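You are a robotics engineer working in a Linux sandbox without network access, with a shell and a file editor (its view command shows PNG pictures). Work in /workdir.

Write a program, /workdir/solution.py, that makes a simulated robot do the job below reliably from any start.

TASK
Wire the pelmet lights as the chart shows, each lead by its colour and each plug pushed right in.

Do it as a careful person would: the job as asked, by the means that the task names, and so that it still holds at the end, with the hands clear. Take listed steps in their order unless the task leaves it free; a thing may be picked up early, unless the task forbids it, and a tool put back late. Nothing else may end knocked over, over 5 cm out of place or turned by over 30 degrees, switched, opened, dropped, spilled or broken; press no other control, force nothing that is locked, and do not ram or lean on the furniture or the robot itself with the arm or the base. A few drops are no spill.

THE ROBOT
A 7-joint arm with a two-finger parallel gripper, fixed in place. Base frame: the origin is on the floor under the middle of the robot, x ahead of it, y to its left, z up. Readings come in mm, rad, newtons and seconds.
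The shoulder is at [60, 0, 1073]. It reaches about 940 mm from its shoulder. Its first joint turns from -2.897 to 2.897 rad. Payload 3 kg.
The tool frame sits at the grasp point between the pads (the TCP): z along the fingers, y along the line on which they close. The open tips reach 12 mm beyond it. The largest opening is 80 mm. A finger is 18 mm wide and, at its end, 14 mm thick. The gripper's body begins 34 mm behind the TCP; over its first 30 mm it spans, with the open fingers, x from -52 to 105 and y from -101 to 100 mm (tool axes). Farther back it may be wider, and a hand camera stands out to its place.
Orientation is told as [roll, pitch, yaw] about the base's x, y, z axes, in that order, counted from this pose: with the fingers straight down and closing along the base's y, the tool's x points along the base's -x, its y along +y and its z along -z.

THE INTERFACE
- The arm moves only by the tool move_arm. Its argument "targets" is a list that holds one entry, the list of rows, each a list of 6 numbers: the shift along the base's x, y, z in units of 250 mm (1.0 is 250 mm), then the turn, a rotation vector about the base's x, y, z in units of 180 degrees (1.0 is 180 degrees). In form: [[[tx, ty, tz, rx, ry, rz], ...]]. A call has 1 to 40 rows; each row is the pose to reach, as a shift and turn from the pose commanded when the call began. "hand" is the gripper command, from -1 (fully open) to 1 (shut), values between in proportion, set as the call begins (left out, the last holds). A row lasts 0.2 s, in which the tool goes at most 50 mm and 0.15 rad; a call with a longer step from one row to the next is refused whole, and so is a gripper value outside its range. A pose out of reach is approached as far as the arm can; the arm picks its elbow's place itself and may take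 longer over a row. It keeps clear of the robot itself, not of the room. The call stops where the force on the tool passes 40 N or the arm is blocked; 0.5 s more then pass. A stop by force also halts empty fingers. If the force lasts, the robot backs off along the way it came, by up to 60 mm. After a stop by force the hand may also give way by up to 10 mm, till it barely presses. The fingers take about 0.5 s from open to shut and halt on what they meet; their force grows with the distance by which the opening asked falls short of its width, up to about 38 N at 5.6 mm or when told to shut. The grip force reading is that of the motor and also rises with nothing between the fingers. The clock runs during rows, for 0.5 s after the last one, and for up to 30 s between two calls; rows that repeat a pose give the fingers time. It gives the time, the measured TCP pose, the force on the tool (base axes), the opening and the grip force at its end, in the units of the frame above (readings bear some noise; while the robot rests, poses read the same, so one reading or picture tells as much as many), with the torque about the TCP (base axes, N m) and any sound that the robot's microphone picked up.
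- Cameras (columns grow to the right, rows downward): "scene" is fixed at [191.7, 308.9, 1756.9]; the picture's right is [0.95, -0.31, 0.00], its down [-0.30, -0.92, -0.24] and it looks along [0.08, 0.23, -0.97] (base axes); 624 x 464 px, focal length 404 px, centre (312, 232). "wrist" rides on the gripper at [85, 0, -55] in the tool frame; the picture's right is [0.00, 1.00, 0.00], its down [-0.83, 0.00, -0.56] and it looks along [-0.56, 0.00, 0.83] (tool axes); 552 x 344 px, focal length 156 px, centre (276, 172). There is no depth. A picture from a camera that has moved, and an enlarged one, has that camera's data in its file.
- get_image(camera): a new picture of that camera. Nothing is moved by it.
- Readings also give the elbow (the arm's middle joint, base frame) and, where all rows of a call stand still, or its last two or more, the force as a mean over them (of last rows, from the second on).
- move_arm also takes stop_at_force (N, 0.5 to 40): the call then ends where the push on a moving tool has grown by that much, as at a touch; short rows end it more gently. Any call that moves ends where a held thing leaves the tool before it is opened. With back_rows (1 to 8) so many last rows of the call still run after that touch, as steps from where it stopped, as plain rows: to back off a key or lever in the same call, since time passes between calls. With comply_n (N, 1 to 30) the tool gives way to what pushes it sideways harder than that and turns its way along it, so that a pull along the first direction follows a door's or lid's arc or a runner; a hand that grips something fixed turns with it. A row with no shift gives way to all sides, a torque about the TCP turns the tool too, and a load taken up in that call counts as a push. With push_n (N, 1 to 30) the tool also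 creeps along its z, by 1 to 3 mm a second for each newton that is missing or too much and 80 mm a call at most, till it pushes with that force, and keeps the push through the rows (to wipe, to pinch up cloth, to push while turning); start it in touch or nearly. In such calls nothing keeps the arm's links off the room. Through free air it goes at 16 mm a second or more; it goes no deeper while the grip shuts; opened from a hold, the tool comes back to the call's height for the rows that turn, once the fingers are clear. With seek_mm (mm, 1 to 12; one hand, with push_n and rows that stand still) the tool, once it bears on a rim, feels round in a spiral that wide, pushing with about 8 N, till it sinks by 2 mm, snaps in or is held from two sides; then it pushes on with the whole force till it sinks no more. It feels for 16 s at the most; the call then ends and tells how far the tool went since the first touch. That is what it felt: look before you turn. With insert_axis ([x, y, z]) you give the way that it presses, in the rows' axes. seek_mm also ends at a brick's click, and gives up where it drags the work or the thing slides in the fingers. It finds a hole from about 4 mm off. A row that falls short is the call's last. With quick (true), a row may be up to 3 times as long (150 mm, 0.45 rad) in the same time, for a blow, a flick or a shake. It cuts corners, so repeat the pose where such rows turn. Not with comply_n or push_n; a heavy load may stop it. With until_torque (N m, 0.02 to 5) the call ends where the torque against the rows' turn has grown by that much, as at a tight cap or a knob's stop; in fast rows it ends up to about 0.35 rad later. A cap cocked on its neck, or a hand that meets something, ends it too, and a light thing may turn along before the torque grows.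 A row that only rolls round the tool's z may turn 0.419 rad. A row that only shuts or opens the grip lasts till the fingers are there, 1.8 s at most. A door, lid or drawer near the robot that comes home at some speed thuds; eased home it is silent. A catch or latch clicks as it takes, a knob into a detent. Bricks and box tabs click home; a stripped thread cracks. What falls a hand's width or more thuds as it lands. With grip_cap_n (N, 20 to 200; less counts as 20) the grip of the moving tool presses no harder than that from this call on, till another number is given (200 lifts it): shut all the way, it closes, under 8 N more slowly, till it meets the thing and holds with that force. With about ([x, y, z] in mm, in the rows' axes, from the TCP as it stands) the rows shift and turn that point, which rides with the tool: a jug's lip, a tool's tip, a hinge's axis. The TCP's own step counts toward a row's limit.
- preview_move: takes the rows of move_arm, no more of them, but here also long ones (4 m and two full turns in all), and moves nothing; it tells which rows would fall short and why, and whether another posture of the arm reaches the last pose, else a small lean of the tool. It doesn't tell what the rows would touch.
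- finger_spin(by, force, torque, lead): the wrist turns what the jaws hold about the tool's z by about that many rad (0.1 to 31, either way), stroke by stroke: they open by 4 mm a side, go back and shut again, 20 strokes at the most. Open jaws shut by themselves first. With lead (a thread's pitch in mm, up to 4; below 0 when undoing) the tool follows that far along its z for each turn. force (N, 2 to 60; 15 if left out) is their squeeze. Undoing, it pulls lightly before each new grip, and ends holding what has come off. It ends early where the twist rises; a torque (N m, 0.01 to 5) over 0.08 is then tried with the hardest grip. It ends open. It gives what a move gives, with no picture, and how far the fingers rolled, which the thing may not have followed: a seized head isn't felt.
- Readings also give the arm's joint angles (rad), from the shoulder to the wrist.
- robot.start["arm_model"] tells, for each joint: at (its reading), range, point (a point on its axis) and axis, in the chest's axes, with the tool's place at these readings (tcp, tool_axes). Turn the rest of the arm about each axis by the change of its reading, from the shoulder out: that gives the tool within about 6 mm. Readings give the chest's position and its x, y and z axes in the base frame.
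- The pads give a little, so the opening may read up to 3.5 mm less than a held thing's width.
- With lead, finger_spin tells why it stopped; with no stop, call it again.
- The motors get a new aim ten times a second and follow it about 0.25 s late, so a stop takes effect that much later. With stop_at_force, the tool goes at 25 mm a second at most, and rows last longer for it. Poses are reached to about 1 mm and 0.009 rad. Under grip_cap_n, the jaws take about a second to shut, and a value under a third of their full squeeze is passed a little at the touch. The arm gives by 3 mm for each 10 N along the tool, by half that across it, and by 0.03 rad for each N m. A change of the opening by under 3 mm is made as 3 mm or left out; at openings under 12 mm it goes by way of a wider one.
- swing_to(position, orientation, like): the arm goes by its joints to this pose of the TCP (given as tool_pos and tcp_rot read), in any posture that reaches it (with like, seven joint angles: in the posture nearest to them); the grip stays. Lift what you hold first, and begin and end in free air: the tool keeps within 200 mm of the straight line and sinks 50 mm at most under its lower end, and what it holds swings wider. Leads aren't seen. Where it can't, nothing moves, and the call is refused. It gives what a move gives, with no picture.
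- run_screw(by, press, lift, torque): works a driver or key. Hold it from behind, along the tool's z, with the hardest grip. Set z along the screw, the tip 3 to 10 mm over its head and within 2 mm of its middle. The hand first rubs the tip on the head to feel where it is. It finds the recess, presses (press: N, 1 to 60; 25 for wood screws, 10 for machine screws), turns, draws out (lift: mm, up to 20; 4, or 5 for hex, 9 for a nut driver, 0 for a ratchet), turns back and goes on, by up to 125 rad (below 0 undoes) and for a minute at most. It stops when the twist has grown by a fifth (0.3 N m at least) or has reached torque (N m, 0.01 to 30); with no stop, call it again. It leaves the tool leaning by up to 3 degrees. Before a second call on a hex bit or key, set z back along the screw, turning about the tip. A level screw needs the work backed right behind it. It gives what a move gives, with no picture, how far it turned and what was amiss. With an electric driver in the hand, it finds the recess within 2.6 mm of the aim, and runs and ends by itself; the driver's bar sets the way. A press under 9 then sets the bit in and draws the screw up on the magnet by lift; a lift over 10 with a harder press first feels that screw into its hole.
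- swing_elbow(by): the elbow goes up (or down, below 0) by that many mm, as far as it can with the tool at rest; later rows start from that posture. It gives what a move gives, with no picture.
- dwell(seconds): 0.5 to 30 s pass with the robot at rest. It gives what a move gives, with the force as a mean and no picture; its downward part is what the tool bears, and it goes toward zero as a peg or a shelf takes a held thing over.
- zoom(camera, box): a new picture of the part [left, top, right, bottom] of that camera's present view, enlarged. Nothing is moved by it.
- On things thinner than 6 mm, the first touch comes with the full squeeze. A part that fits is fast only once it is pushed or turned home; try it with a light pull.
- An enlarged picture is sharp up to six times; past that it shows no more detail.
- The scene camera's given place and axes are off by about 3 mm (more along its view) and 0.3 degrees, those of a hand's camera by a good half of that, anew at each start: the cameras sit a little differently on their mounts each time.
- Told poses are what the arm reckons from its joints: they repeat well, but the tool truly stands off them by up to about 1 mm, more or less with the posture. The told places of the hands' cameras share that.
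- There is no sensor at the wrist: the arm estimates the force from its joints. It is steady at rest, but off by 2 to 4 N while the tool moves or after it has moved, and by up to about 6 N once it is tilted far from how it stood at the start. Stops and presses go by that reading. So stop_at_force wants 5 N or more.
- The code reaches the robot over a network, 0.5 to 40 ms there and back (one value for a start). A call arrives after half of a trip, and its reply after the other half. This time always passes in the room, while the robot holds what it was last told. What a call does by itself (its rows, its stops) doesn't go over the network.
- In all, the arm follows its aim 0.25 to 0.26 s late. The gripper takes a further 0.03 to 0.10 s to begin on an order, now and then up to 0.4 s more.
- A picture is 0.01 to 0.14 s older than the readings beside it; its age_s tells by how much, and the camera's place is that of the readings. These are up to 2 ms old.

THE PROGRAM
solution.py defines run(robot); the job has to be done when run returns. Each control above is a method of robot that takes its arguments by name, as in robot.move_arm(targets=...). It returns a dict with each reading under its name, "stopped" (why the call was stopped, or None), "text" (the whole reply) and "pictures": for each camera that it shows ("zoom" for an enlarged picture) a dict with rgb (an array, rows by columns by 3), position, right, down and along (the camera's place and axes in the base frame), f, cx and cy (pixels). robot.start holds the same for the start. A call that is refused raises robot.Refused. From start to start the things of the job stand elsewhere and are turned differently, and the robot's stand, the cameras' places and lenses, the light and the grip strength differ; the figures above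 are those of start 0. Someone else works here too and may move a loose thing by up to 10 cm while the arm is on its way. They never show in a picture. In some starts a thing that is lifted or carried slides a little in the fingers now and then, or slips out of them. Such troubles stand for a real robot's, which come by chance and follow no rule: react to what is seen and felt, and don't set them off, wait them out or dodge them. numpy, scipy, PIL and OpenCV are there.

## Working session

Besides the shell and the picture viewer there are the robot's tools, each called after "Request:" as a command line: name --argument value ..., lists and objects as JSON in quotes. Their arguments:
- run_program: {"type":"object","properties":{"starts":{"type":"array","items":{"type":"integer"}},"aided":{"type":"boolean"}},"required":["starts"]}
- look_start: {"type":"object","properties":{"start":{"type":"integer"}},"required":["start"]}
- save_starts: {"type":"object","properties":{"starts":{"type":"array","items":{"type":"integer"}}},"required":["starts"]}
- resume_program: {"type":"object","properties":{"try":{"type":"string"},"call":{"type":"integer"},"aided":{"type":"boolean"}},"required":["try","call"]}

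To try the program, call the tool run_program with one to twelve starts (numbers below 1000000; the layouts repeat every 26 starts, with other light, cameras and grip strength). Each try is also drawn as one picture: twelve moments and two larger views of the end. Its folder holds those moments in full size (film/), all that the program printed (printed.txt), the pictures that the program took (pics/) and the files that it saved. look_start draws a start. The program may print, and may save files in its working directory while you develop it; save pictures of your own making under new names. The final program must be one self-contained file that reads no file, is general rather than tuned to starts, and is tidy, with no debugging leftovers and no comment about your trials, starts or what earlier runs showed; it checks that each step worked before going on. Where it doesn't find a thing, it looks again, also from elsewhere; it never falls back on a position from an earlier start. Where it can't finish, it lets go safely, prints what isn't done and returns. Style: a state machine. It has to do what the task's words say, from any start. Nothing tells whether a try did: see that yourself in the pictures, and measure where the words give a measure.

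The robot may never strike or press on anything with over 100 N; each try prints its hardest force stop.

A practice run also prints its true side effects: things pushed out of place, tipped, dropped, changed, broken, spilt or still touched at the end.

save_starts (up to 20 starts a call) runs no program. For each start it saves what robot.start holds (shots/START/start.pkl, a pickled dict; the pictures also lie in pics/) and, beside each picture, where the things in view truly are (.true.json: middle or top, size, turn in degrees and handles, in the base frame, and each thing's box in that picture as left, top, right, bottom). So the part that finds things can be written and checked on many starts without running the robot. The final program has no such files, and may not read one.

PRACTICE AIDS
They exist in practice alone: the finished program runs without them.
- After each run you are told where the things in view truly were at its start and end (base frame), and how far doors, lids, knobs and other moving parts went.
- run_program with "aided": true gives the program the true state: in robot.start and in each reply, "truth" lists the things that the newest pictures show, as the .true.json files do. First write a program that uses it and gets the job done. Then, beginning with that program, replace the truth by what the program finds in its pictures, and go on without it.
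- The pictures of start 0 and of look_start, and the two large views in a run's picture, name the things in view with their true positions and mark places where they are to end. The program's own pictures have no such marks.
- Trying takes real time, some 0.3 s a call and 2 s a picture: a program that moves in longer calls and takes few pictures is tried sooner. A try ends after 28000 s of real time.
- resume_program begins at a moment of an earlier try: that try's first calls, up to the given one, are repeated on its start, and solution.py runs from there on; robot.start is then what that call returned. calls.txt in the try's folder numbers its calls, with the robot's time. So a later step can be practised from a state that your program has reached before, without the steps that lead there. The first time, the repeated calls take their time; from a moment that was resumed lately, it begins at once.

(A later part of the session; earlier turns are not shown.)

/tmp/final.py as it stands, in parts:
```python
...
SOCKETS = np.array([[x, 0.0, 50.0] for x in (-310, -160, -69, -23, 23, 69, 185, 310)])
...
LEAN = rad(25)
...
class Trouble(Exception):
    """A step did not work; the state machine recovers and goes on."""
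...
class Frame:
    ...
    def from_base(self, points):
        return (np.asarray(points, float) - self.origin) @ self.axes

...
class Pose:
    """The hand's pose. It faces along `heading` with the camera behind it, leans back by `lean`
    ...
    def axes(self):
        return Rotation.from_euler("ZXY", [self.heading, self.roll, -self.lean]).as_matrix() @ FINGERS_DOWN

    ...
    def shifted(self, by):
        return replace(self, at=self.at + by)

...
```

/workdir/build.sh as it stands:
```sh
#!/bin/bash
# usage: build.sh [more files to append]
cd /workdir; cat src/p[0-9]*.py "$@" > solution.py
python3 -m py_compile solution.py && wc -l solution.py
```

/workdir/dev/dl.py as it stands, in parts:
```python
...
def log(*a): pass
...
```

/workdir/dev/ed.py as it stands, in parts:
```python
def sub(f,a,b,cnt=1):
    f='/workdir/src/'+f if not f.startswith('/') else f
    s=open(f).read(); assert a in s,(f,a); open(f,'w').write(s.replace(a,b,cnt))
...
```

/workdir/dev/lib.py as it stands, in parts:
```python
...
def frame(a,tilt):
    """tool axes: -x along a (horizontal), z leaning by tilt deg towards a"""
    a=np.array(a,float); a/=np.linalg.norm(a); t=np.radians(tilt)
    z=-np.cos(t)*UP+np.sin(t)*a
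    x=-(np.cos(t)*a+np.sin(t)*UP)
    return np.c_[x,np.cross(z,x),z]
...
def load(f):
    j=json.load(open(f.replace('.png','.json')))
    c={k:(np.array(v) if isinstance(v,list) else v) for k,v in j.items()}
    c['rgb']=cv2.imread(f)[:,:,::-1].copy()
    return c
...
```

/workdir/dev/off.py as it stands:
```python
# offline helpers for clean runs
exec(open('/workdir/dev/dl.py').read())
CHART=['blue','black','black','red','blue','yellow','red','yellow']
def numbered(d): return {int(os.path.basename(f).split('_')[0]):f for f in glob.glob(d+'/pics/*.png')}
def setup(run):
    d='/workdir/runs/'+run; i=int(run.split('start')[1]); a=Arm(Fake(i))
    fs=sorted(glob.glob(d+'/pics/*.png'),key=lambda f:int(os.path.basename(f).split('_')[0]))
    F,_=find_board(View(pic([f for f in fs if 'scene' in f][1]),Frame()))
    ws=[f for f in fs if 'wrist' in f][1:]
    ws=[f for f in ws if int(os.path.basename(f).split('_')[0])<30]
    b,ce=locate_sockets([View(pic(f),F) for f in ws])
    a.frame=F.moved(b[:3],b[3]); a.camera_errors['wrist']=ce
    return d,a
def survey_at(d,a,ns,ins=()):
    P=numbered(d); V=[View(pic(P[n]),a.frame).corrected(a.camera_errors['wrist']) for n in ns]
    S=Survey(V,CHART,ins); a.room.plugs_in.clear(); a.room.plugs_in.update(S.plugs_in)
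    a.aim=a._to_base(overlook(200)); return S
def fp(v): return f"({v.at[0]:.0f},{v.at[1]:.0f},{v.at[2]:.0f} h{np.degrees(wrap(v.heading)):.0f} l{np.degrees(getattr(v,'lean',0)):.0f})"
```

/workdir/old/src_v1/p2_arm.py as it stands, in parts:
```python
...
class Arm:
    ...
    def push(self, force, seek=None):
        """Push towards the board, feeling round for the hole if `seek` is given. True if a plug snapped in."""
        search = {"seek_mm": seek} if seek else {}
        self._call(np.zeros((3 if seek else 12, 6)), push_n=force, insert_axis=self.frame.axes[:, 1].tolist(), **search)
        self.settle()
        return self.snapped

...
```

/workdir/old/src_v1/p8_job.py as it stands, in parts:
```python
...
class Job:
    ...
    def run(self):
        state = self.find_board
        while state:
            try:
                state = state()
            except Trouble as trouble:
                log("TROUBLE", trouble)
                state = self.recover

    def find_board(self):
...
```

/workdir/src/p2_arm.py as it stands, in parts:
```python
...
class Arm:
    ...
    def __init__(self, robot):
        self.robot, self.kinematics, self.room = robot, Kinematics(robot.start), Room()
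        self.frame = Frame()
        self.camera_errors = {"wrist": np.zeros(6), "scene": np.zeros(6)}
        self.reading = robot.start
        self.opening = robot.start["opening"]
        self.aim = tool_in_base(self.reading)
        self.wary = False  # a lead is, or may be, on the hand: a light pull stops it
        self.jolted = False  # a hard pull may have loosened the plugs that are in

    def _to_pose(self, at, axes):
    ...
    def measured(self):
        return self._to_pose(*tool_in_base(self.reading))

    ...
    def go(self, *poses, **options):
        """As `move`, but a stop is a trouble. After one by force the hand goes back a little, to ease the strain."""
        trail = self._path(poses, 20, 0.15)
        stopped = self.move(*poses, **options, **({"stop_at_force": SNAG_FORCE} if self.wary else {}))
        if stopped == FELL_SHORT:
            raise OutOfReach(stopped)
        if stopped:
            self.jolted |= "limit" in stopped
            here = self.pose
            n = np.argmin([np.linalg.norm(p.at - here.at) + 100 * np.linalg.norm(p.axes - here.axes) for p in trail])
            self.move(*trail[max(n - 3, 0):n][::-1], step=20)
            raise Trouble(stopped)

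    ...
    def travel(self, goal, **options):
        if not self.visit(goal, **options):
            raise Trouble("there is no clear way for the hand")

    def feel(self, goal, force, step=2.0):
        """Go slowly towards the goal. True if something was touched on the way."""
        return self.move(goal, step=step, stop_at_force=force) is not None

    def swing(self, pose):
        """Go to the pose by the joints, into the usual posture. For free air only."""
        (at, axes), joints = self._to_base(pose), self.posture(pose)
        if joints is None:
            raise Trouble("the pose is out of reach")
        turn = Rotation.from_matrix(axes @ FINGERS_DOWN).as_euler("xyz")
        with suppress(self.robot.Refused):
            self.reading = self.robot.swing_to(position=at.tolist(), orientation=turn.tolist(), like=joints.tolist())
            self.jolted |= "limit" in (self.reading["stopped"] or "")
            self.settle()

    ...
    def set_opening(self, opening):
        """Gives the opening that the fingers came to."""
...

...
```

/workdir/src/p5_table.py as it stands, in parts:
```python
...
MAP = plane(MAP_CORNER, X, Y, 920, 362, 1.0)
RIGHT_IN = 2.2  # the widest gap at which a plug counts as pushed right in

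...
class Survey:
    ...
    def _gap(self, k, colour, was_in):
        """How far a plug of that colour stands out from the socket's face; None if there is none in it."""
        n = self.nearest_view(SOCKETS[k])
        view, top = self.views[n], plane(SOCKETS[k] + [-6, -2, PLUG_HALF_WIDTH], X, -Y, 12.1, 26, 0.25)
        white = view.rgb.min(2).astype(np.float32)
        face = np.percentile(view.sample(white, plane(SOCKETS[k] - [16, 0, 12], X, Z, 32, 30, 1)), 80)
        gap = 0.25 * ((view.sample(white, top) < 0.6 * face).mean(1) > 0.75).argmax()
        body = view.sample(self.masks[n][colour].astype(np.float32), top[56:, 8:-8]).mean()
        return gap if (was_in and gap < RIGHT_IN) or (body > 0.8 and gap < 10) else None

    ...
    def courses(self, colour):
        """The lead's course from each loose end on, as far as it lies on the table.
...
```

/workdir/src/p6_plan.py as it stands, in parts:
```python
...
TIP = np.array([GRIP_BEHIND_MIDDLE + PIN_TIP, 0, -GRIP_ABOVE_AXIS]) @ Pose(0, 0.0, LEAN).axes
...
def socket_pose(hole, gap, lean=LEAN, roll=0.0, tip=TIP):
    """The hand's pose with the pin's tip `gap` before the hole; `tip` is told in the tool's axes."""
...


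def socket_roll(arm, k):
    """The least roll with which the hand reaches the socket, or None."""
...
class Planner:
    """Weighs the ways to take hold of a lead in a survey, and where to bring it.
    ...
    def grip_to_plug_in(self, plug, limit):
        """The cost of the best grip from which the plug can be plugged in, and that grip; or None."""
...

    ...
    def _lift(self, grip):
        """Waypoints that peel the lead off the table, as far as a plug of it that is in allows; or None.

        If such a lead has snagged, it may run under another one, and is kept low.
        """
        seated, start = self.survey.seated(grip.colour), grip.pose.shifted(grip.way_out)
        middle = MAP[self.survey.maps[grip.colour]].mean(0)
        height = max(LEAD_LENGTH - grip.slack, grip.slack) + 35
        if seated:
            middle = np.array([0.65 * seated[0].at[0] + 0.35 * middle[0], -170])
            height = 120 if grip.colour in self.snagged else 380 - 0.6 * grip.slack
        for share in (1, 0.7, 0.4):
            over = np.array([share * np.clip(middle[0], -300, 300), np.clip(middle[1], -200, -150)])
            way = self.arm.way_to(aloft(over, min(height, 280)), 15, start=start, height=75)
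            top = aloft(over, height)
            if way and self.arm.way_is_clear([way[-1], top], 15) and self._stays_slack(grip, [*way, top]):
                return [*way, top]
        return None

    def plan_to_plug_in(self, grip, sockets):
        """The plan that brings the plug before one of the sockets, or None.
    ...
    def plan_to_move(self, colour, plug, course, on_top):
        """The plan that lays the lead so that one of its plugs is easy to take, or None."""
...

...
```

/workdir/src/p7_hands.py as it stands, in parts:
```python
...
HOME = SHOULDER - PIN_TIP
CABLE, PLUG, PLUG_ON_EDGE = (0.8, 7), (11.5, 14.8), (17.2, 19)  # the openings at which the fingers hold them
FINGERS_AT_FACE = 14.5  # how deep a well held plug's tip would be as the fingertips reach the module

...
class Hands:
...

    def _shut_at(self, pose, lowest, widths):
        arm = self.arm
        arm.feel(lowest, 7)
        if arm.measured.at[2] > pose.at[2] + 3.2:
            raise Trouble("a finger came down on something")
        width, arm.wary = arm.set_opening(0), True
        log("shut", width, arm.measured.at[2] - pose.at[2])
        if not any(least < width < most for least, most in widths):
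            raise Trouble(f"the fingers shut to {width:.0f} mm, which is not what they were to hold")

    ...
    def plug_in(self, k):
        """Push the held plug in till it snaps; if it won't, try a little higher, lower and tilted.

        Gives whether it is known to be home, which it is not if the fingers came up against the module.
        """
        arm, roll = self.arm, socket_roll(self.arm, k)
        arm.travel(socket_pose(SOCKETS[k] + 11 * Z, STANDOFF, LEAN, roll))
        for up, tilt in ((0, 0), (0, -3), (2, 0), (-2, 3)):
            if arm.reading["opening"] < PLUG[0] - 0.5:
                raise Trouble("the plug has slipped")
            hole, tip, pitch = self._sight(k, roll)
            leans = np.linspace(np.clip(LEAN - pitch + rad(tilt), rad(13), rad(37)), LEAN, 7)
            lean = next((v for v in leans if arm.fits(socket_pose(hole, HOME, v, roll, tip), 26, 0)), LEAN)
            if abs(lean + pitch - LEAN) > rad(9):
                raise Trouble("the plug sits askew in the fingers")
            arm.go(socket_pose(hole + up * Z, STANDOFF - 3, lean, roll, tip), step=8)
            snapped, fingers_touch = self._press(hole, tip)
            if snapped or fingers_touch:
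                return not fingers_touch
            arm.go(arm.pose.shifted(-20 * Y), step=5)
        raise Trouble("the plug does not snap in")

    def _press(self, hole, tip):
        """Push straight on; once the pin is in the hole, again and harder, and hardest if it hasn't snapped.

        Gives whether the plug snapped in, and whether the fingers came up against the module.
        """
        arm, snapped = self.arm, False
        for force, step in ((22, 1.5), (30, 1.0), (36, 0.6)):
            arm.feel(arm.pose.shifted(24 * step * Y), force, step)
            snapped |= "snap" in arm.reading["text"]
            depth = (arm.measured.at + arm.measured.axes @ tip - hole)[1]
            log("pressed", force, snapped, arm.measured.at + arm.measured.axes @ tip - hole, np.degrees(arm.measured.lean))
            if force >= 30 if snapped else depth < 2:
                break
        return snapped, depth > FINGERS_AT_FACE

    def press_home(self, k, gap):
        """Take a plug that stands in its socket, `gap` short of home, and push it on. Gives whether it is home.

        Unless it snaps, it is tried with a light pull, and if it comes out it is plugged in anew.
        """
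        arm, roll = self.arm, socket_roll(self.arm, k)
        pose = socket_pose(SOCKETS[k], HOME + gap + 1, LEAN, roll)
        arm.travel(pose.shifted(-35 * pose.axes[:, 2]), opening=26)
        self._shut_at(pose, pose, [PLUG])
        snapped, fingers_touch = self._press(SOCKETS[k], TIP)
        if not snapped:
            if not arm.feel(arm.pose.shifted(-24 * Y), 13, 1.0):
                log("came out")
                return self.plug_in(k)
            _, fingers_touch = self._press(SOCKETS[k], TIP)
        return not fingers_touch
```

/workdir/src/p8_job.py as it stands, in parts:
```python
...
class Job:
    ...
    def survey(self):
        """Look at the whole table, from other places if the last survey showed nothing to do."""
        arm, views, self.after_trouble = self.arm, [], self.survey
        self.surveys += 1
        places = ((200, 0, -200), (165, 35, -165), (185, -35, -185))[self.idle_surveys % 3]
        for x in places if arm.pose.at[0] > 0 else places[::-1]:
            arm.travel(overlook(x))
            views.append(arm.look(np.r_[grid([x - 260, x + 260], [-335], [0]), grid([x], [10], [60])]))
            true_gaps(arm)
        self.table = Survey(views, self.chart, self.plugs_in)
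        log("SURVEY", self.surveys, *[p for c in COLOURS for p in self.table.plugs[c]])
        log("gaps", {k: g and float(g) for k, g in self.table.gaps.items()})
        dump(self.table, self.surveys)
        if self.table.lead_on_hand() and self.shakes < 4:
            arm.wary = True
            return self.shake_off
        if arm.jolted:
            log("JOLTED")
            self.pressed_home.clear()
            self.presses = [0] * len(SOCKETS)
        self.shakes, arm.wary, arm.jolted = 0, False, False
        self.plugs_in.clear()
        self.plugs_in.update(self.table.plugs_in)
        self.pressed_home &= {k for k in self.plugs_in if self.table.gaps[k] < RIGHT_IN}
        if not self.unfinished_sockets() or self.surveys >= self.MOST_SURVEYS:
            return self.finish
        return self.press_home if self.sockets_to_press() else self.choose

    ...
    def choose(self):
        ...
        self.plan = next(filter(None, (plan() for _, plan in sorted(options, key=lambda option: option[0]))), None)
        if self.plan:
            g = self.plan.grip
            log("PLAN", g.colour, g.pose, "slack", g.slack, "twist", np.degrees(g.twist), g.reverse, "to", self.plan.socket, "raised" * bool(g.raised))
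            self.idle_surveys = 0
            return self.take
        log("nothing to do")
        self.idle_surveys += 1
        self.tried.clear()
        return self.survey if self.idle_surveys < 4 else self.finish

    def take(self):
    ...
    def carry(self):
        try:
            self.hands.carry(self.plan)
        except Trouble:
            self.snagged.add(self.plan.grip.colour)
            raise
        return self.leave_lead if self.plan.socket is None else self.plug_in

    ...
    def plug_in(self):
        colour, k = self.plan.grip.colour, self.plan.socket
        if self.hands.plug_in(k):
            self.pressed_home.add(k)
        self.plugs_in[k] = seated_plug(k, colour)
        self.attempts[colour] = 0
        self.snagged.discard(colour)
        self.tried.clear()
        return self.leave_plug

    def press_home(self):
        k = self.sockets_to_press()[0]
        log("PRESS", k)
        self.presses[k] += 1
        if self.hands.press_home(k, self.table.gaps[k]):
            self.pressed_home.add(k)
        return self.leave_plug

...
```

```bash
cd /workdir && python3 - <<'E'
exec(open('dev/ed.py').read())
import re
# --- pressing
f='src/p7_hands.py'
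s=open(f).read()
i=s.index('    def press_home(self, k, gap):')
s=s[:i]+'''    def press_home(self, k, gap, from_behind):
        """Push on a plug that stands in its socket, `gap` short of home. Gives whether it took the whole push.

        The fingers hold it by its sides. Or, where it can't slide in them, they straddle its cable `from_behind`.
        """
        arm, tip = self.arm, TIP_FROM_BEHIND if from_behind else TIP
        pose = socket_pose(SOCKETS[k], HOME + gap + 1, LEAN, socket_roll(arm, k), tip)
        arm.travel(pose.shifted(-35 * pose.axes[:, 2]), opening=26)
        if from_behind:
            self._come_down(pose, pose)
            arm.set_opening(7.5)
        else:
            self._shut_at(pose, pose, [PLUG])
        snapped, fingers_touch = self._press(SOCKETS[k], tip)
        return snapped or not fingers_touch
'''
open(f,'w').write(s)
sub(f,'''    def _shut_at(self, pose, lowest, widths):
        arm = self.arm
        arm.feel(lowest, 7)
        if arm.measured.at[2] > pose.at[2] + 3.2:
            raise Trouble("a finger came down on something")
        width, arm.wary''','''    def _come_down(self, pose, lowest):
        self.arm.feel(lowest, 7)
        if self.arm.measured.at[2] > pose.at[2] + 3.2:
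            raise Trouble("a finger came down on something")

    def _shut_at(self, pose, lowest, widths):
        arm = self.arm
        self._come_down(pose, lowest)
        width, arm.wary''')
sub(f,'''        Gives whether it is known to be home, which it is not if the fingers came up against the module.
''','''        Gives whether it has snapped. If not, it slid in the fingers till they met the module.
''')
sub(f,'''                return not fingers_touch
            arm.go''','''                return snapped
            arm.go''')
sub(f,'''            if force >= 30 if snapped else depth < 2:
                break''','''            if depth > FINGERS_AT_FACE or (force >= 30 if snapped else depth < 2):
                break''')
sub(f,'''FINGERS_AT_FACE = 14.5''','''TIP_FROM_BEHIND = TIP + 25 * X @ Pose(0, 0.0, LEAN).axes
FINGERS_AT_FACE = 14.5''')
f='src/p5_table.py'
sub(f,'RIGHT_IN = 2.2','RIGHT_IN = 1.3')
sub(f,'(was_in and gap < RIGHT_IN)','(was_in and gap < 2.2)')
f='src/p2_arm.py'
sub(f,'''        self.jolted = False  # a hard pull may have loosened the plugs that are in
''','')
sub(f,'''            self.jolted |= "limit" in stopped
''','')
sub(f,'''            self.jolted |= "limit" in (self.reading["stopped"] or "")
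''','')
f='src/p8_job.py'
sub(f,'''        if arm.jolted:
            log("JOLTED")
            self.pressed_home.clear()
            self.presses = [0] * len(SOCKETS)
        self.shakes, arm.wary, arm.jolted = 0, False, False
''','''        self.shakes, arm.wary = 0, False
''')
sub(f,'''        self.attempts[colour] = 0
''','''        self.attempts[colour] = self.presses[k] = 0
''')
sub(f,'''self.hands.press_home(k, self.table.gaps[k]):''','''self.hands.press_home(k, self.table.gaps[k], from_behind=self.presses[k] == 2):''')
# --- snags
sub(f,'''        except Trouble:
            self.snagged.add(self.plan.grip.colour)
            raise''','''        except Trouble as trouble:
            if not isinstance(trouble, OutOfReach):
                self.snagged.add(self.plan.grip.colour)
            raise''')
sub(f,'''        self.tried.clear()
        return self.survey if self.idle_surveys < 4''','''        self.tried.clear()
        self.snagged.clear()
        return self.survey if self.idle_surveys < 4''')
sub('src/p6_plan.py','for share in (1, 0.7, 0.4):','for share in (1, 0.7, 0.4, 0):')
E
grep -n jolted src/*; cat dev/dl.py | head -30; ./build.sh dev/log.py; cat > /tmp/t1.py <<'E'
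exec(open('/workdir/dev/off.py').read())
d,a=setup('044_start1663')
S=survey_at(d,a,(467,469,471))
for sn in ({'blue'},set()):
    P=Planner(a,S,[],sn)
    for plug,course in S.courses('blue'):
        g=P.grip_to_plug_in(plug,1.5)
        print(sn,fp(plug),g and g[0])
        p=g and P.plan_to_plug_in(g[1],[k for k in range(8) if CHART[k]=='blue' and k not in S.plugs_in])
        print(' plug in',p and [fp(v) for v in p.lift+p.carry])
        p=P.plan_to_move('blue',plug,course,False)
        print(' move',p and [fp(v) for v in [p.grip.pose]+p.lift+p.carry])
E
python3 /tmp/t1.py
```

```text
src/p2_arm.py:25:        self.jolted = False  # a hard pull may have loosened the plugs that are in
src/p2_arm.py:115:            self.jolted |= "limit" in stopped
src/p2_arm.py:160:            self.jolted |= "limit" in (self.reading["stopped"] or "")
src/p8_job.py:94:        if arm.jolted:
src/p8_job.py:98:        self.shakes, arm.wary, arm.jolted = 0, False, False
import sys,json,glob,pickle,time,re,os
sys.path.insert(0,'/workdir/dev')
from mont import mont
exec(''.join(open(f).read() for f in sorted(glob.glob('/workdir/src/p[0-9]*.py'))))
def pic(f):
    j=json.load(open(f.replace('.png','.json')))
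    c={k:(np.array(v) if isinstance(v,list) else v) for k,v in j.items()}
    c['rgb']=cv2.imread(f)[:,:,::-1].copy()
    return c
def frame_of(d):
    m=re.search(r'FRAME (\[.*\])',open(d+('/log.txt' if os.path.exists(d+'/log.txt') else '/printed.txt')).read()); v=json.loads(m.group(1)); return Frame(v[:3],v[3])
def pics(d): return sorted(glob.glob(d+'/pics/*.png'))
class Fake:
    def __init__(s,i): s.start=pickle.load(open(f'/workdir/shots/{i}/start.pkl','rb'))
def fake_arm(i):
    a=Arm(Fake(i)); b=json.load(open('/workdir/dev/trueboards.json'))[str(i)]; a.frame=Frame([b[0],b[1],740],rad(b[2])); return a
def cam_of(d):
    m=re.search(r'CAM (\[.*\])',open(d+('/log.txt' if os.path.exists(d+'/log.txt') else '/printed.txt')).read()); return np.array(json.loads(m.group(1)))
PAINT={'black':(255,0,255),'red':(0,0,255),'blue':(255,128,0),'yellow':(0,255,255),'metal':(255,255,255)}
def paint(masks,base):
    o=(base[:,:,::-1]*0.7).astype(np.uint8).copy()
    for k,c in PAINT.items():
        if k in masks: o[masks[k]>0.5]=c
    return o
def draw_survey(S,traces=True):
    base=np.zeros(MAP.shape,np.uint8)
    nearest=np.argmin([np.abs(MAP[...,0]-v.at[0]) for v in S.views],0)
    for n,v in enumerate(S.views): base[nearest==n]=np.clip(v.sample(v.rgb,MAP)*1.5,0,255)[nearest==n]
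    o=base[:,:,::-1].copy()
    for k,c in PAINT.items():
1803 solution.py
{'blue'} (9,-77,7 h37 l0) 0.5759586531581288
 plug in None
 move None
set() (9,-77,7 h37 l0) 0.5759586531581288
 plug in ['(8,-82,75 h70 l25)', '(8,-82,75 h70 l25)', '(-106,-170,280 h90 l31)', '(-106,-170,280 h90 l31)', '(-106,-170,280 h90 l31)', '(-106,-170,380 h90 l41)', '(23,-90,140 h90 l25)']
 move ['(8,-82,14 h72 l25)', '(8,-82,75 h72 l25)', '(8,-82,75 h72 l25)', '(-106,-170,280 h90 l31)', '(-106,-170,280 h90 l31)', '(-106,-170,280 h90 l31)', '(-106,-170,380 h90 l41)', '(-106,-170,380 h90 l41)', '(-106,-170,380 h90 l41)', '(60,-150,75 h30 l25)', '(60,-150,75 h30 l25)', '(60,-150,30 h30 l25)', '(60,-150,16 h30 l25)']Traceback (most recent call last):
  File "<stdin>", line 24, in <module>
  File "<string>", line 3, in sub
FileNotFoundError: [Errno 2] No such file or directory: '/workdir/src/src/p7_hands.py'
```

```bash
cd /workdir && cat dev/ed.py && python3 - <<'E'
exec(open('dev/ed.py').read())
f='p7_hands.py'
sub(f,'''    def _shut_at(self, pose, lowest, widths):
        arm = self.arm
        arm.feel(lowest, 7)
        if arm.measured.at[2] > pose.at[2] + 3.2:
            raise Trouble("a finger came down on something")
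        width, arm.wary''','''    def _come_down(self, pose, lowest):
        self.arm.feel(lowest, 7)
        if self.arm.measured.at[2] > pose.at[2] + 3.2:
            raise Trouble("a finger came down on something")

    def _shut_at(self, pose, lowest, widths):
        arm = self.arm
        self._come_down(pose, lowest)
        width, arm.wary''')
sub(f,'''        Gives whether it is known to be home, which it is not if the fingers came up against the module.
''','''        Gives whether it has snapped. If not, it slid in the fingers till they met the module.
''')
sub(f,'''                return not fingers_touch
            arm.go''','''                return snapped
            arm.go''')
sub(f,'''            if force >= 30 if snapped else depth < 2:
                break''','''            if depth > FINGERS_AT_FACE or (force >= 30 if snapped else depth < 2):
                break''')
sub(f,'''FINGERS_AT_FACE = 14.5''','''TIP_FROM_BEHIND = TIP + 25 * X @ Pose(0, 0.0, LEAN).axes
FINGERS_AT_FACE = 14.5''')
f='p5_table.py'
sub(f,'RIGHT_IN = 2.2','RIGHT_IN = 1.3')
sub(f,'(was_in and gap < RIGHT_IN)','(was_in and gap < 2.2)')
f='p2_arm.py'
sub(f,'''        self.jolted = False  # a hard pull may have loosened the plugs that are in
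''','')
sub(f,'''            self.jolted |= "limit" in stopped
''','')
sub(f,'''            self.jolted |= "limit" in (self.reading["stopped"] or "")
''','')
f='p8_job.py'
sub(f,'''        if arm.jolted:
            log("JOLTED")
            self.pressed_home.clear()
            self.presses = [0] * len(SOCKETS)
        self.shakes, arm.wary, arm.jolted = 0, False, False
''','''        self.shakes, arm.wary = 0, False
''')
sub(f,'''        self.attempts[colour] = 0
''','''        self.attempts[colour] = self.presses[k] = 0
''')
sub(f,'''self.hands.press_home(k, self.table.gaps[k]):''','''self.hands.press_home(k, self.table.gaps[k], from_behind=self.presses[k] == 2):''')
sub(f,'''        except Trouble:
            self.snagged.add(self.plan.grip.colour)
            raise''','''        except Trouble as trouble:
            if not isinstance(trouble, OutOfReach):
                self.snagged.add(self.plan.grip.colour)
            raise''')
sub(f,'''        self.tried.clear()
        return self.survey if self.idle_surveys < 4''','''        self.tried.clear()
        self.snagged.clear()
        return self.survey if self.idle_surveys < 4''')
sub('p6_plan.py','for share in (1, 0.7, 0.4):','for share in (1, 0.7, 0.4, 0):')
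E
grep -n jolted src/*; ./build.sh dev/log.py; python3 /tmp/t1.py; cat runs/044_start1663/printed.txt; for r in 1809 1608 1709 1581 1774 1560 1574 1636 1724 1745; do echo "== $r $(wc -l < runs/044_start$r/calls.txt)"; cat runs/044_start$r/printed.txt; done
```

```text
def sub(f,a,b,cnt=1):
    f='/workdir/src/'+f if not f.startswith('/') else f
    s=open(f).read(); assert a in s,(f,a); open(f,'w').write(s.replace(a,b,cnt))
def between(f,a,b,new):
    f='/workdir/src/'+f
    s=open(f).read(); i=s.index(a); j=s.index(b,i) if b else len(s); open(f,'w').write(s[:i]+new+s[j:])
1802 solution.py
{'blue'} (9,-77,7 h37 l0) 0.5759586531581288
 plug in ['(8,-82,75 h70 l25)', '(8,-82,75 h70 l25)', '(-0,-170,120 h90 l25)', '(-0,-170,120 h90 l25)', '(-0,-170,120 h90 l25)', '(-0,-170,120 h90 l25)', '(23,-90,140 h90 l25)']
 move ['(8,-82,14 h72 l25)', '(8,-82,75 h72 l25)', '(8,-82,75 h72 l25)', '(-0,-170,120 h90 l25)', '(-0,-170,120 h90 l25)', '(-0,-170,120 h90 l25)', '(-0,-170,120 h90 l25)', '(-0,-170,120 h90 l25)', '(-0,-170,120 h90 l25)', '(60,-150,75 h30 l25)', '(60,-150,75 h30 l25)', '(60,-150,30 h30 l25)', '(60,-150,16 h30 l25)']
set() (9,-77,7 h37 l0) 0.5759586531581288
 plug in ['(8,-82,75 h70 l25)', '(8,-82,75 h70 l25)', '(-106,-170,280 h90 l31)', '(-106,-170,280 h90 l31)', '(-106,-170,280 h90 l31)', '(-106,-170,380 h90 l41)', '(23,-90,140 h90 l25)']
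 move ['(8,-82,14 h72 l25)', '(8,-82,75 h72 l25)', '(8,-82,75 h72 l25)', '(-106,-170,280 h90 l31)', '(-106,-170,280 h90 l31)', '(-106,-170,280 h90 l31)', '(-106,-170,380 h90 l41)', '(-106,-170,380 h90 l41)', '(-106,-170,380 h90 l41)', '(60,-150,75 h30 l25)', '(60,-150,75 h30 l25)', '(60,-150,30 h30 l25)', '(60,-150,16 h30 l25)']
Step survey did not work: the arm fell short
Step carry did not work: the arm fell short
Not done: the blue plug is missing from socket 2.
== 1809 776
Step take did not work: the yellow plug is not where it was seen
Step plug_in did not work: the plug does not show in the fingers
Step plug_in did not work: the plug sits askew in the fingers
Step take did not work: the yellow plug is not where it was seen
Step take did not work: the yellow plug is not where it was seen
Step plug_in did not work: the plug sits askew in the fingers
Step plug_in did not work: the plug sits askew in the fingers
All leads are wired as the chart shows, and each plug is right in.
== 1608 566
Step take did not work: the black plug lies out of reach
Step take did not work: the black plug lies out of reach
Step take did not work: the fingers shut to 0 mm, which is not what they were to hold
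Step take did not work: the fingers shut to 0 mm, which is not what they were to hold
Step take did not work: the fingers shut to 18 mm, which is not what they were to hold
Step take did not work: a finger came down on something
Step carry did not work: stopped in row 4: the force on the tool changed by as much as was asked; the commanded pose now lies on the row's line, as far along as the tool got
Step take did not work: the red lead is not where it was seen
All leads are wired as the chart shows, and each plug is right in.
== 1709 653
Step plug_in did not work: the plug sits askew in the fingers
Step take did not work: the fingers shut to 0 mm, which is not what they were to hold
Step take did not work: the fingers shut to 0 mm, which is not what they were to hold
Step carry did not work: stopped in row 11: the force on the tool changed by as much as was asked; the commanded pose now lies on the row's line, as far along as the tool got
Step plug_in did not work: the plug does not snap in
All leads are wired as the chart shows, and each plug is right in.
== 1581 492
Step take did not work: the red plug is not where it was seen
Step take did not work: there is no clear way for the hand
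Step plug_in did not work: the plug does not snap in
All leads are wired as the chart shows, and each plug is right in.
== 1774 460
Step plug_in did not work: the plug does not snap in
All leads are wired as the chart shows, and each plug is right in.
== 1560 391
All leads are wired as the chart shows, and each plug is right in.
== 1574 518
Step carry did not work: stopped in row 15: the force on the tool changed by as much as was asked; the commanded pose now lies on the row's line, as far along as the tool got
Step take did not work: the red plug is not where it was seen
All leads are wired as the chart shows, and each plug is right in.
== 1636 454
Step plug_in did not work: stopped in row 2: the force on the tool changed by as much as was asked; the commanded pose now lies on the row's line, as far along as the tool got
All leads are wired as the chart shows, and each plug is right in.
== 1724 380
Step take did not work: a finger came down on something
Step carry did not work: the arm fell short
All leads are wired as the chart shows, and each plug is right in.
== 1745 363
Step carry did not work: stopped in row 9: the force on the tool changed by as much as was asked; the commanded pose now lies on the row's line, as far along as the tool got
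Step take did not work: the yellow plug lies out of reach
All leads are wired as the chart shows, and each plug is right in.
```

```bash
cd /workdir && cat > /tmp/t2.py <<'E'
exec(open('/workdir/dev/off.py').read())
run=sys.argv[1]
d,a=setup(run)
P=numbered(d)
ns=sorted(P)
# sights: zoom pictures near the sockets
out=[]
for n in ns:
    if 'zoom' not in P[n]: continue
    j=json.load(open(P[n][:-4]+'.json')); p=a.frame.from_base(j['position'])
    along=np.array(j['along'])@a.frame.axes
    if p[2]<100 and along[1]>0.75 and -190<p[1]<-100: out.append((n,p))
print([(n,np.round(p).tolist()) for n,p in out])
from PIL import Image, ImageDraw
ims=[]
for n,p in out:
    im=Image.open(P[n]).convert('RGB'); im.thumbnail((300,200)); ImageDraw.Draw(im).text((3,3),f"{n} {np.round(p)}",fill=(255,0,255)); ims.append(im)
cols=6; rows=(len(ims)+cols-1)//cols; h=ims[0].size[1]
s=Image.new('RGB',(cols*300,rows*h))
for k,im in enumerate(ims): s.paste(im,(k%cols*300,k//cols*h))
s.save('/tmp/a.png')
E
python3 /tmp/t2.py 044_start1809
```

```text
[(57, [-160.0, -141.0, 85.0]), (60, [-160.0, -141.0, 60.0]), (120, [-70.0, -140.0, 82.0]), (122, [-69.0, -141.0, 58.0]), (201, [23.0, -141.0, 83.0]), (203, [23.0, -142.0, 59.0]), (258, [-311.0, -141.0, 83.0]), (260, [-311.0, -141.0, 60.0]), (296, [310.0, -141.0, 84.0]), (298, [310.0, -141.0, 60.0]), (444, [68.0, -142.0, 82.0]), (446, [69.0, -142.0, 58.0]), (476, [68.0, -141.0, 83.0]), (478, [68.0, -141.0, 59.0]), (656, [184.0, -141.0, 84.0]), (658, [184.0, -141.0, 60.0]), (684, [-24.0, -140.0, 84.0]), (686, [-24.0, -140.0, 60.0]), (714, [67.0, -141.0, 84.0]), (716, [67.0, -141.0, 60.0]), (735, [18.0, -158.0, 100.0]), (772, [68.0, -141.0, 83.0]), (774, [68.0, -141.0, 59.0]), (830, [69.0, -141.0, 82.0]), (832, [69.0, -142.0, 58.0])]
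```

View /tmp/a.png

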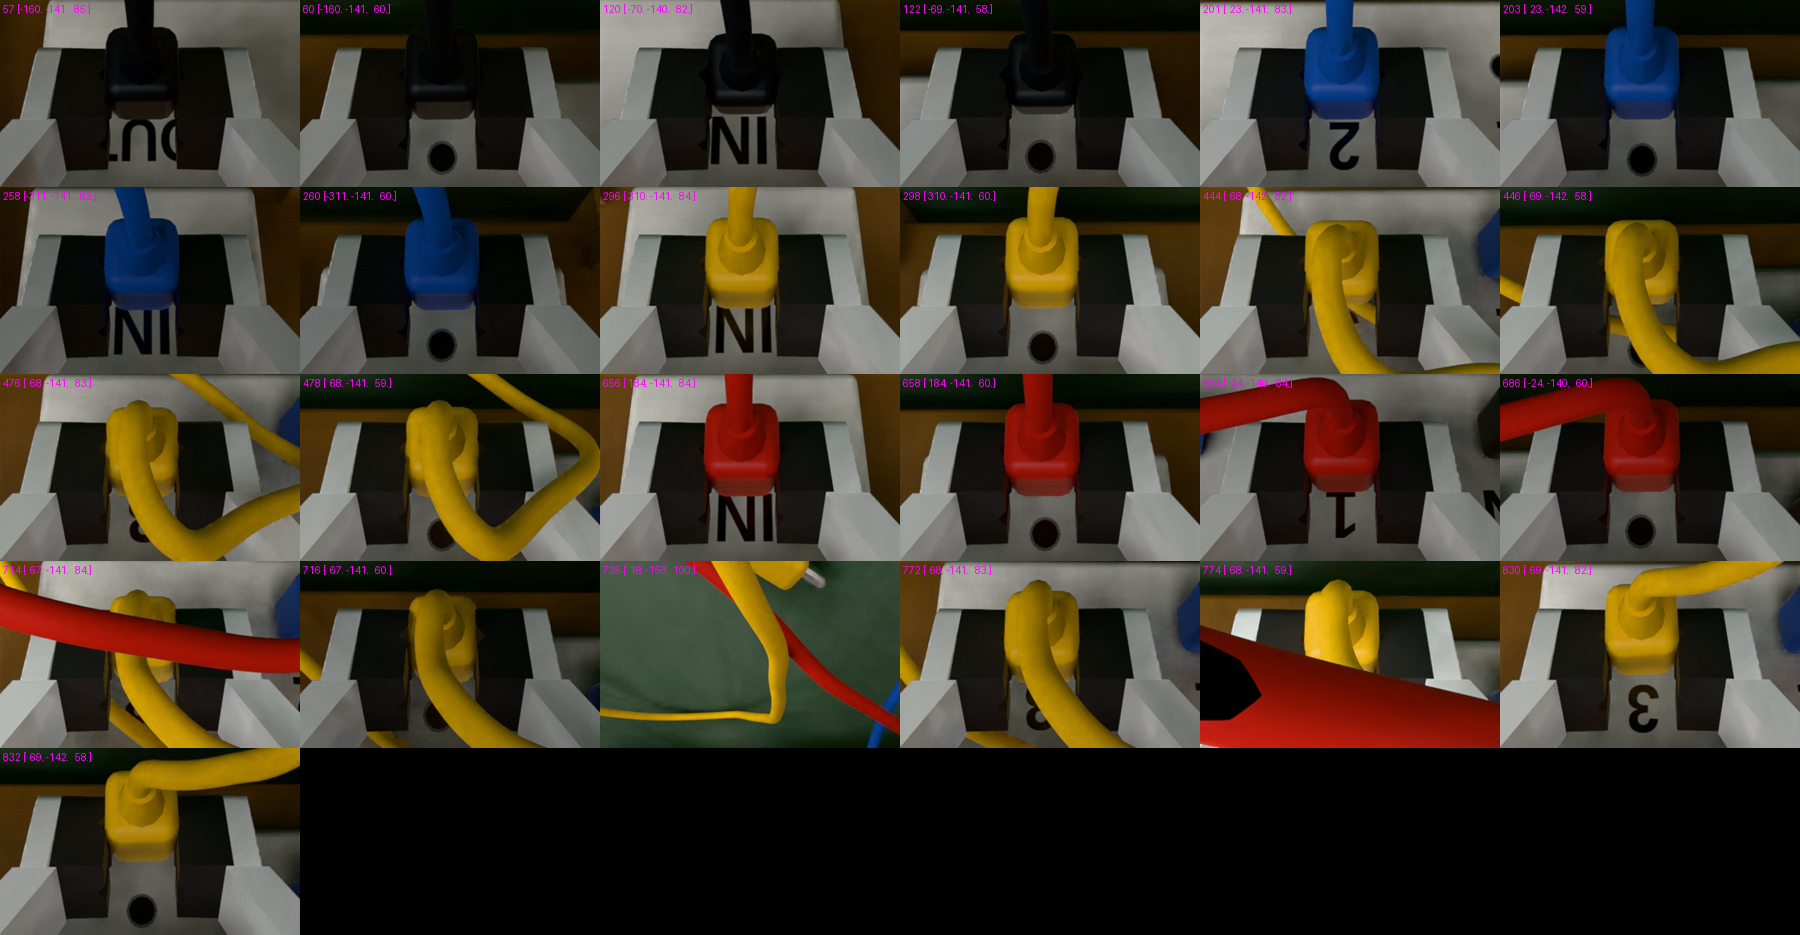

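```bash
cd /workdir && ls shots | tr '\n' ' '; grep -E "askew|does not show|does not snap" runs/03[018]*/log.txt | cut -c1-120; grep -E "askew|does not show|does not snap" runs/039*/printed.txt; python3 /tmp/t2.py 044_start1709; cp /tmp/a.png /tmp/a1709.png
```

```text
0 1 10 1040 109 11 12 13 14 15 1581 16 1608 1663 167 1687 17 1709 18 1809 19 2 20 21 22 23 24 25 27 3 337 4 5 597 6 604 7 716 751 773 788 8 809 81 9 runs/030_start7/log.txt:[172] TROUBLE the plug does not snap in
runs/031_start27/log.txt:[435] TROUBLE the plug does not snap in
runs/031_start54/log.txt:[322] TROUBLE the plug does not show in the fingers
runs/038_start523/log.txt:[329] TROUBLE the plug sits askew in the fingers
runs/038_start716/log.txt:[398] TROUBLE the plug sits askew in the fingers
runs/038_start716/log.txt:[479] TROUBLE the plug does not snap in
runs/038_start773/log.txt:[280] TROUBLE the plug sits askew in the fingers
runs/039_start1153/printed.txt:Step plug_in did not work: the plug sits askew in the fingers
runs/039_start1208/printed.txt:Step plug_in did not work: the plug sits askew in the fingers
[(171, [-159.0, -140.0, 84.0]), (173, [-159.0, -140.0, 59.0]), (204, [-70.0, -139.0, 84.0]), (206, [-70.0, -139.0, 61.0]), (279, [185.0, -140.0, 84.0]), (281, [185.0, -140.0, 60.0]), (309, [-24.0, -139.0, 83.0]), (311, [-23.0, -139.0, 59.0]), (347, [307.0, -140.0, 83.0]), (349, [308.0, -140.0, 59.0]), (402, [70.0, -140.0, 83.0]), (404, [70.0, -140.0, 59.0]), (523, [69.0, -140.0, 83.0]), (525, [69.0, -139.0, 59.0]), (530, [69.0, -140.0, 83.0]), (532, [69.0, -139.0, 59.0]), (537, [69.0, -139.0, 83.0]), (539, [68.0, -139.0, 59.0]), (544, [69.0, -139.0, 83.0]), (546, [69.0, -139.0, 59.0]), (578, [69.0, -139.0, 84.0]), (580, [70.0, -139.0, 60.0]), (646, [-310.0, -140.0, 83.0]), (648, [-309.0, -139.0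, 60.0]), (701, [23.0, -139.0, 83.0]), (703, [24.0, -140.0, 59.0])]
```

View /tmp/a1709.png

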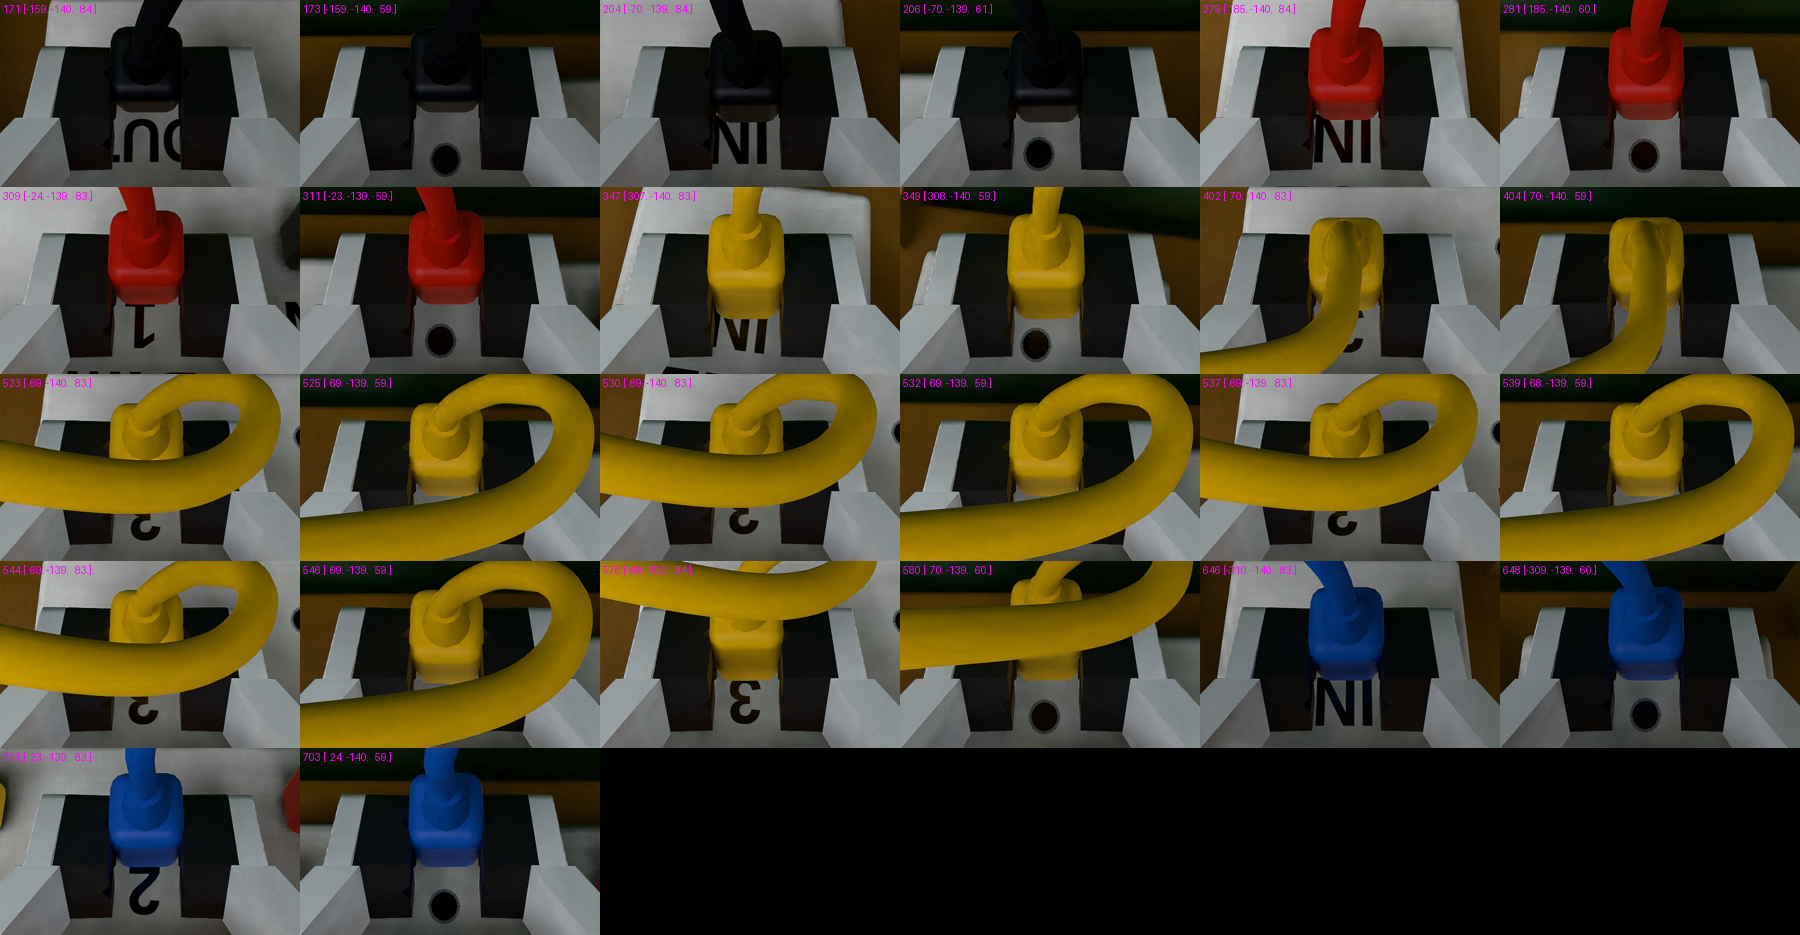

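Request:
save_starts --starts '[1581,1774,1636,1574]'

```text
shots/1581: start.pkl, pics/000_scene.true.json, pics/000_wrist.true.json
shots/1774: start.pkl, pics/000_scene.true.json, pics/000_wrist.true.json
shots/1636: start.pkl, pics/000_scene.true.json, pics/000_wrist.true.json
shots/1574: start.pkl, pics/000_scene.true.json, pics/000_wrist.true.json
```

```bash
cd /workdir && python3 /tmp/t2.py 044_start1581; cp /tmp/a.png /tmp/a1581.png;  python3 /tmp/t2.py 044_start1774; cp /tmp/a.png /tmp/a1774.png; sed -n '/^def find_hole/,/^def locate/p' src/p4_board.py
```

```text
[(154, [306.0, -141.0, 83.0]), (156, [306.0, -141.0, 60.0]), (187, [68.0, -141.0, 83.0]), (189, [68.0, -140.0, 59.0]), (260, [-160.0, -142.0, 83.0]), (262, [-161.0, -141.0, 59.0]), (314, [-71.0, -141.0, 83.0]), (316, [-71.0, -141.0, 59.0]), (321, [-71.0, -140.0, 84.0]), (323, [-71.0, -140.0, 59.0]), (328, [-70.0, -140.0, 84.0]), (330, [-70.0, -140.0, 59.0]), (335, [-70.0, -141.0, 84.0]), (337, [-70.0, -141.0, 59.0]), (371, [-70.0, -140.0, 84.0]), (373, [-69.0, -141.0, 59.0]), (409, [-311.0, -140.0, 82.0]), (411, [-311.0, -140.0, 59.0]), (440, [23.0, -141.0, 82.0]), (442, [22.0, -140.0, 58.0]), (507, [184.0, -141.0, 83.0]), (509, [183.0, -141.0, 59.0]), (536, [-24.0, -141.0, 83.0]), (538, [-24.0, -141.0, 59.0])]
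[(95, [307.0, -141.0, 83.0]), (97, [307.0, -141.0, 59.0]), (129, [68.0, -140.0, 83.0]), (131, [68.0, -140.0, 59.0]), (169, [-311.0, -141.0, 83.0]), (171, [-311.0, -141.0, 59.0]), (230, [22.0, -141.0, 82.0]), (232, [22.0, -141.0, 59.0]), (237, [22.0, -141.0, 82.0]), (239, [22.0, -141.0, 58.0]), (244, [23.0, -140.0, 83.0]), (246, [24.0, -141.0, 59.0]), (251, [22.0, -141.0, 83.0]), (253, [22.0, -141.0, 59.0]), (288, [23.0, -141.0, 83.0]), (290, [23.0, -141.0, 59.0]), (326, [-161.0, -140.0, 84.0]), (328, [-161.0, -140.0, 60.0]), (381, [-69.0, -141.0, 83.0]), (383, [-69.0, -141.0, 59.0]), (449, [184.0, -141.0, 83.0]), (451, [184.0, -141.0, 59.0]), (501, [-24.0, -141.0, 83.0]), (503, [-24.0, -140.0, 59.0])]
def find_hole(view, guess, reach, rim=7.5):
    """The middle of the hole near the guess, in the plane of the faces; None if it doesn't show."""
    near = plane(guess - reach * (X + Z), X, Z, 2 * reach, 2 * reach, 0.5)
    contrast = hole_contrast(view, near, rim)
    if contrast.max() < 0.25:
        return None
    middle = near[contrast > 0.8 * contrast.max()].mean(0)
    for _ in range(2):
        patch = plane(middle - 6.5 * (X + Z), X, Z, 13.1, 13.1, 0.25)
        shade = view.sample(grey(view), patch)
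        dark = np.clip((0.8 * np.percentile(shade, 75) - shade) / np.percentile(shade, 75), 0, 0.4)
        dark *= np.linalg.norm(patch - middle, axis=2) < rim - 1
        if not 12 < dark.sum() / 0.4 / 16 < 70:
            return None
        middle = (patch * dark[..., None]).sum((0, 1)) / dark.sum()
    return middle


def sockets_moved(by):
    """The sockets of a board that is shifted and a little turned (x, y, z, turn)."""
    return by[..., None, :3] + SOCKETS + by[..., None, 3:] * SOCKETS[:, :1] * Y


def locate_sockets(views):
```

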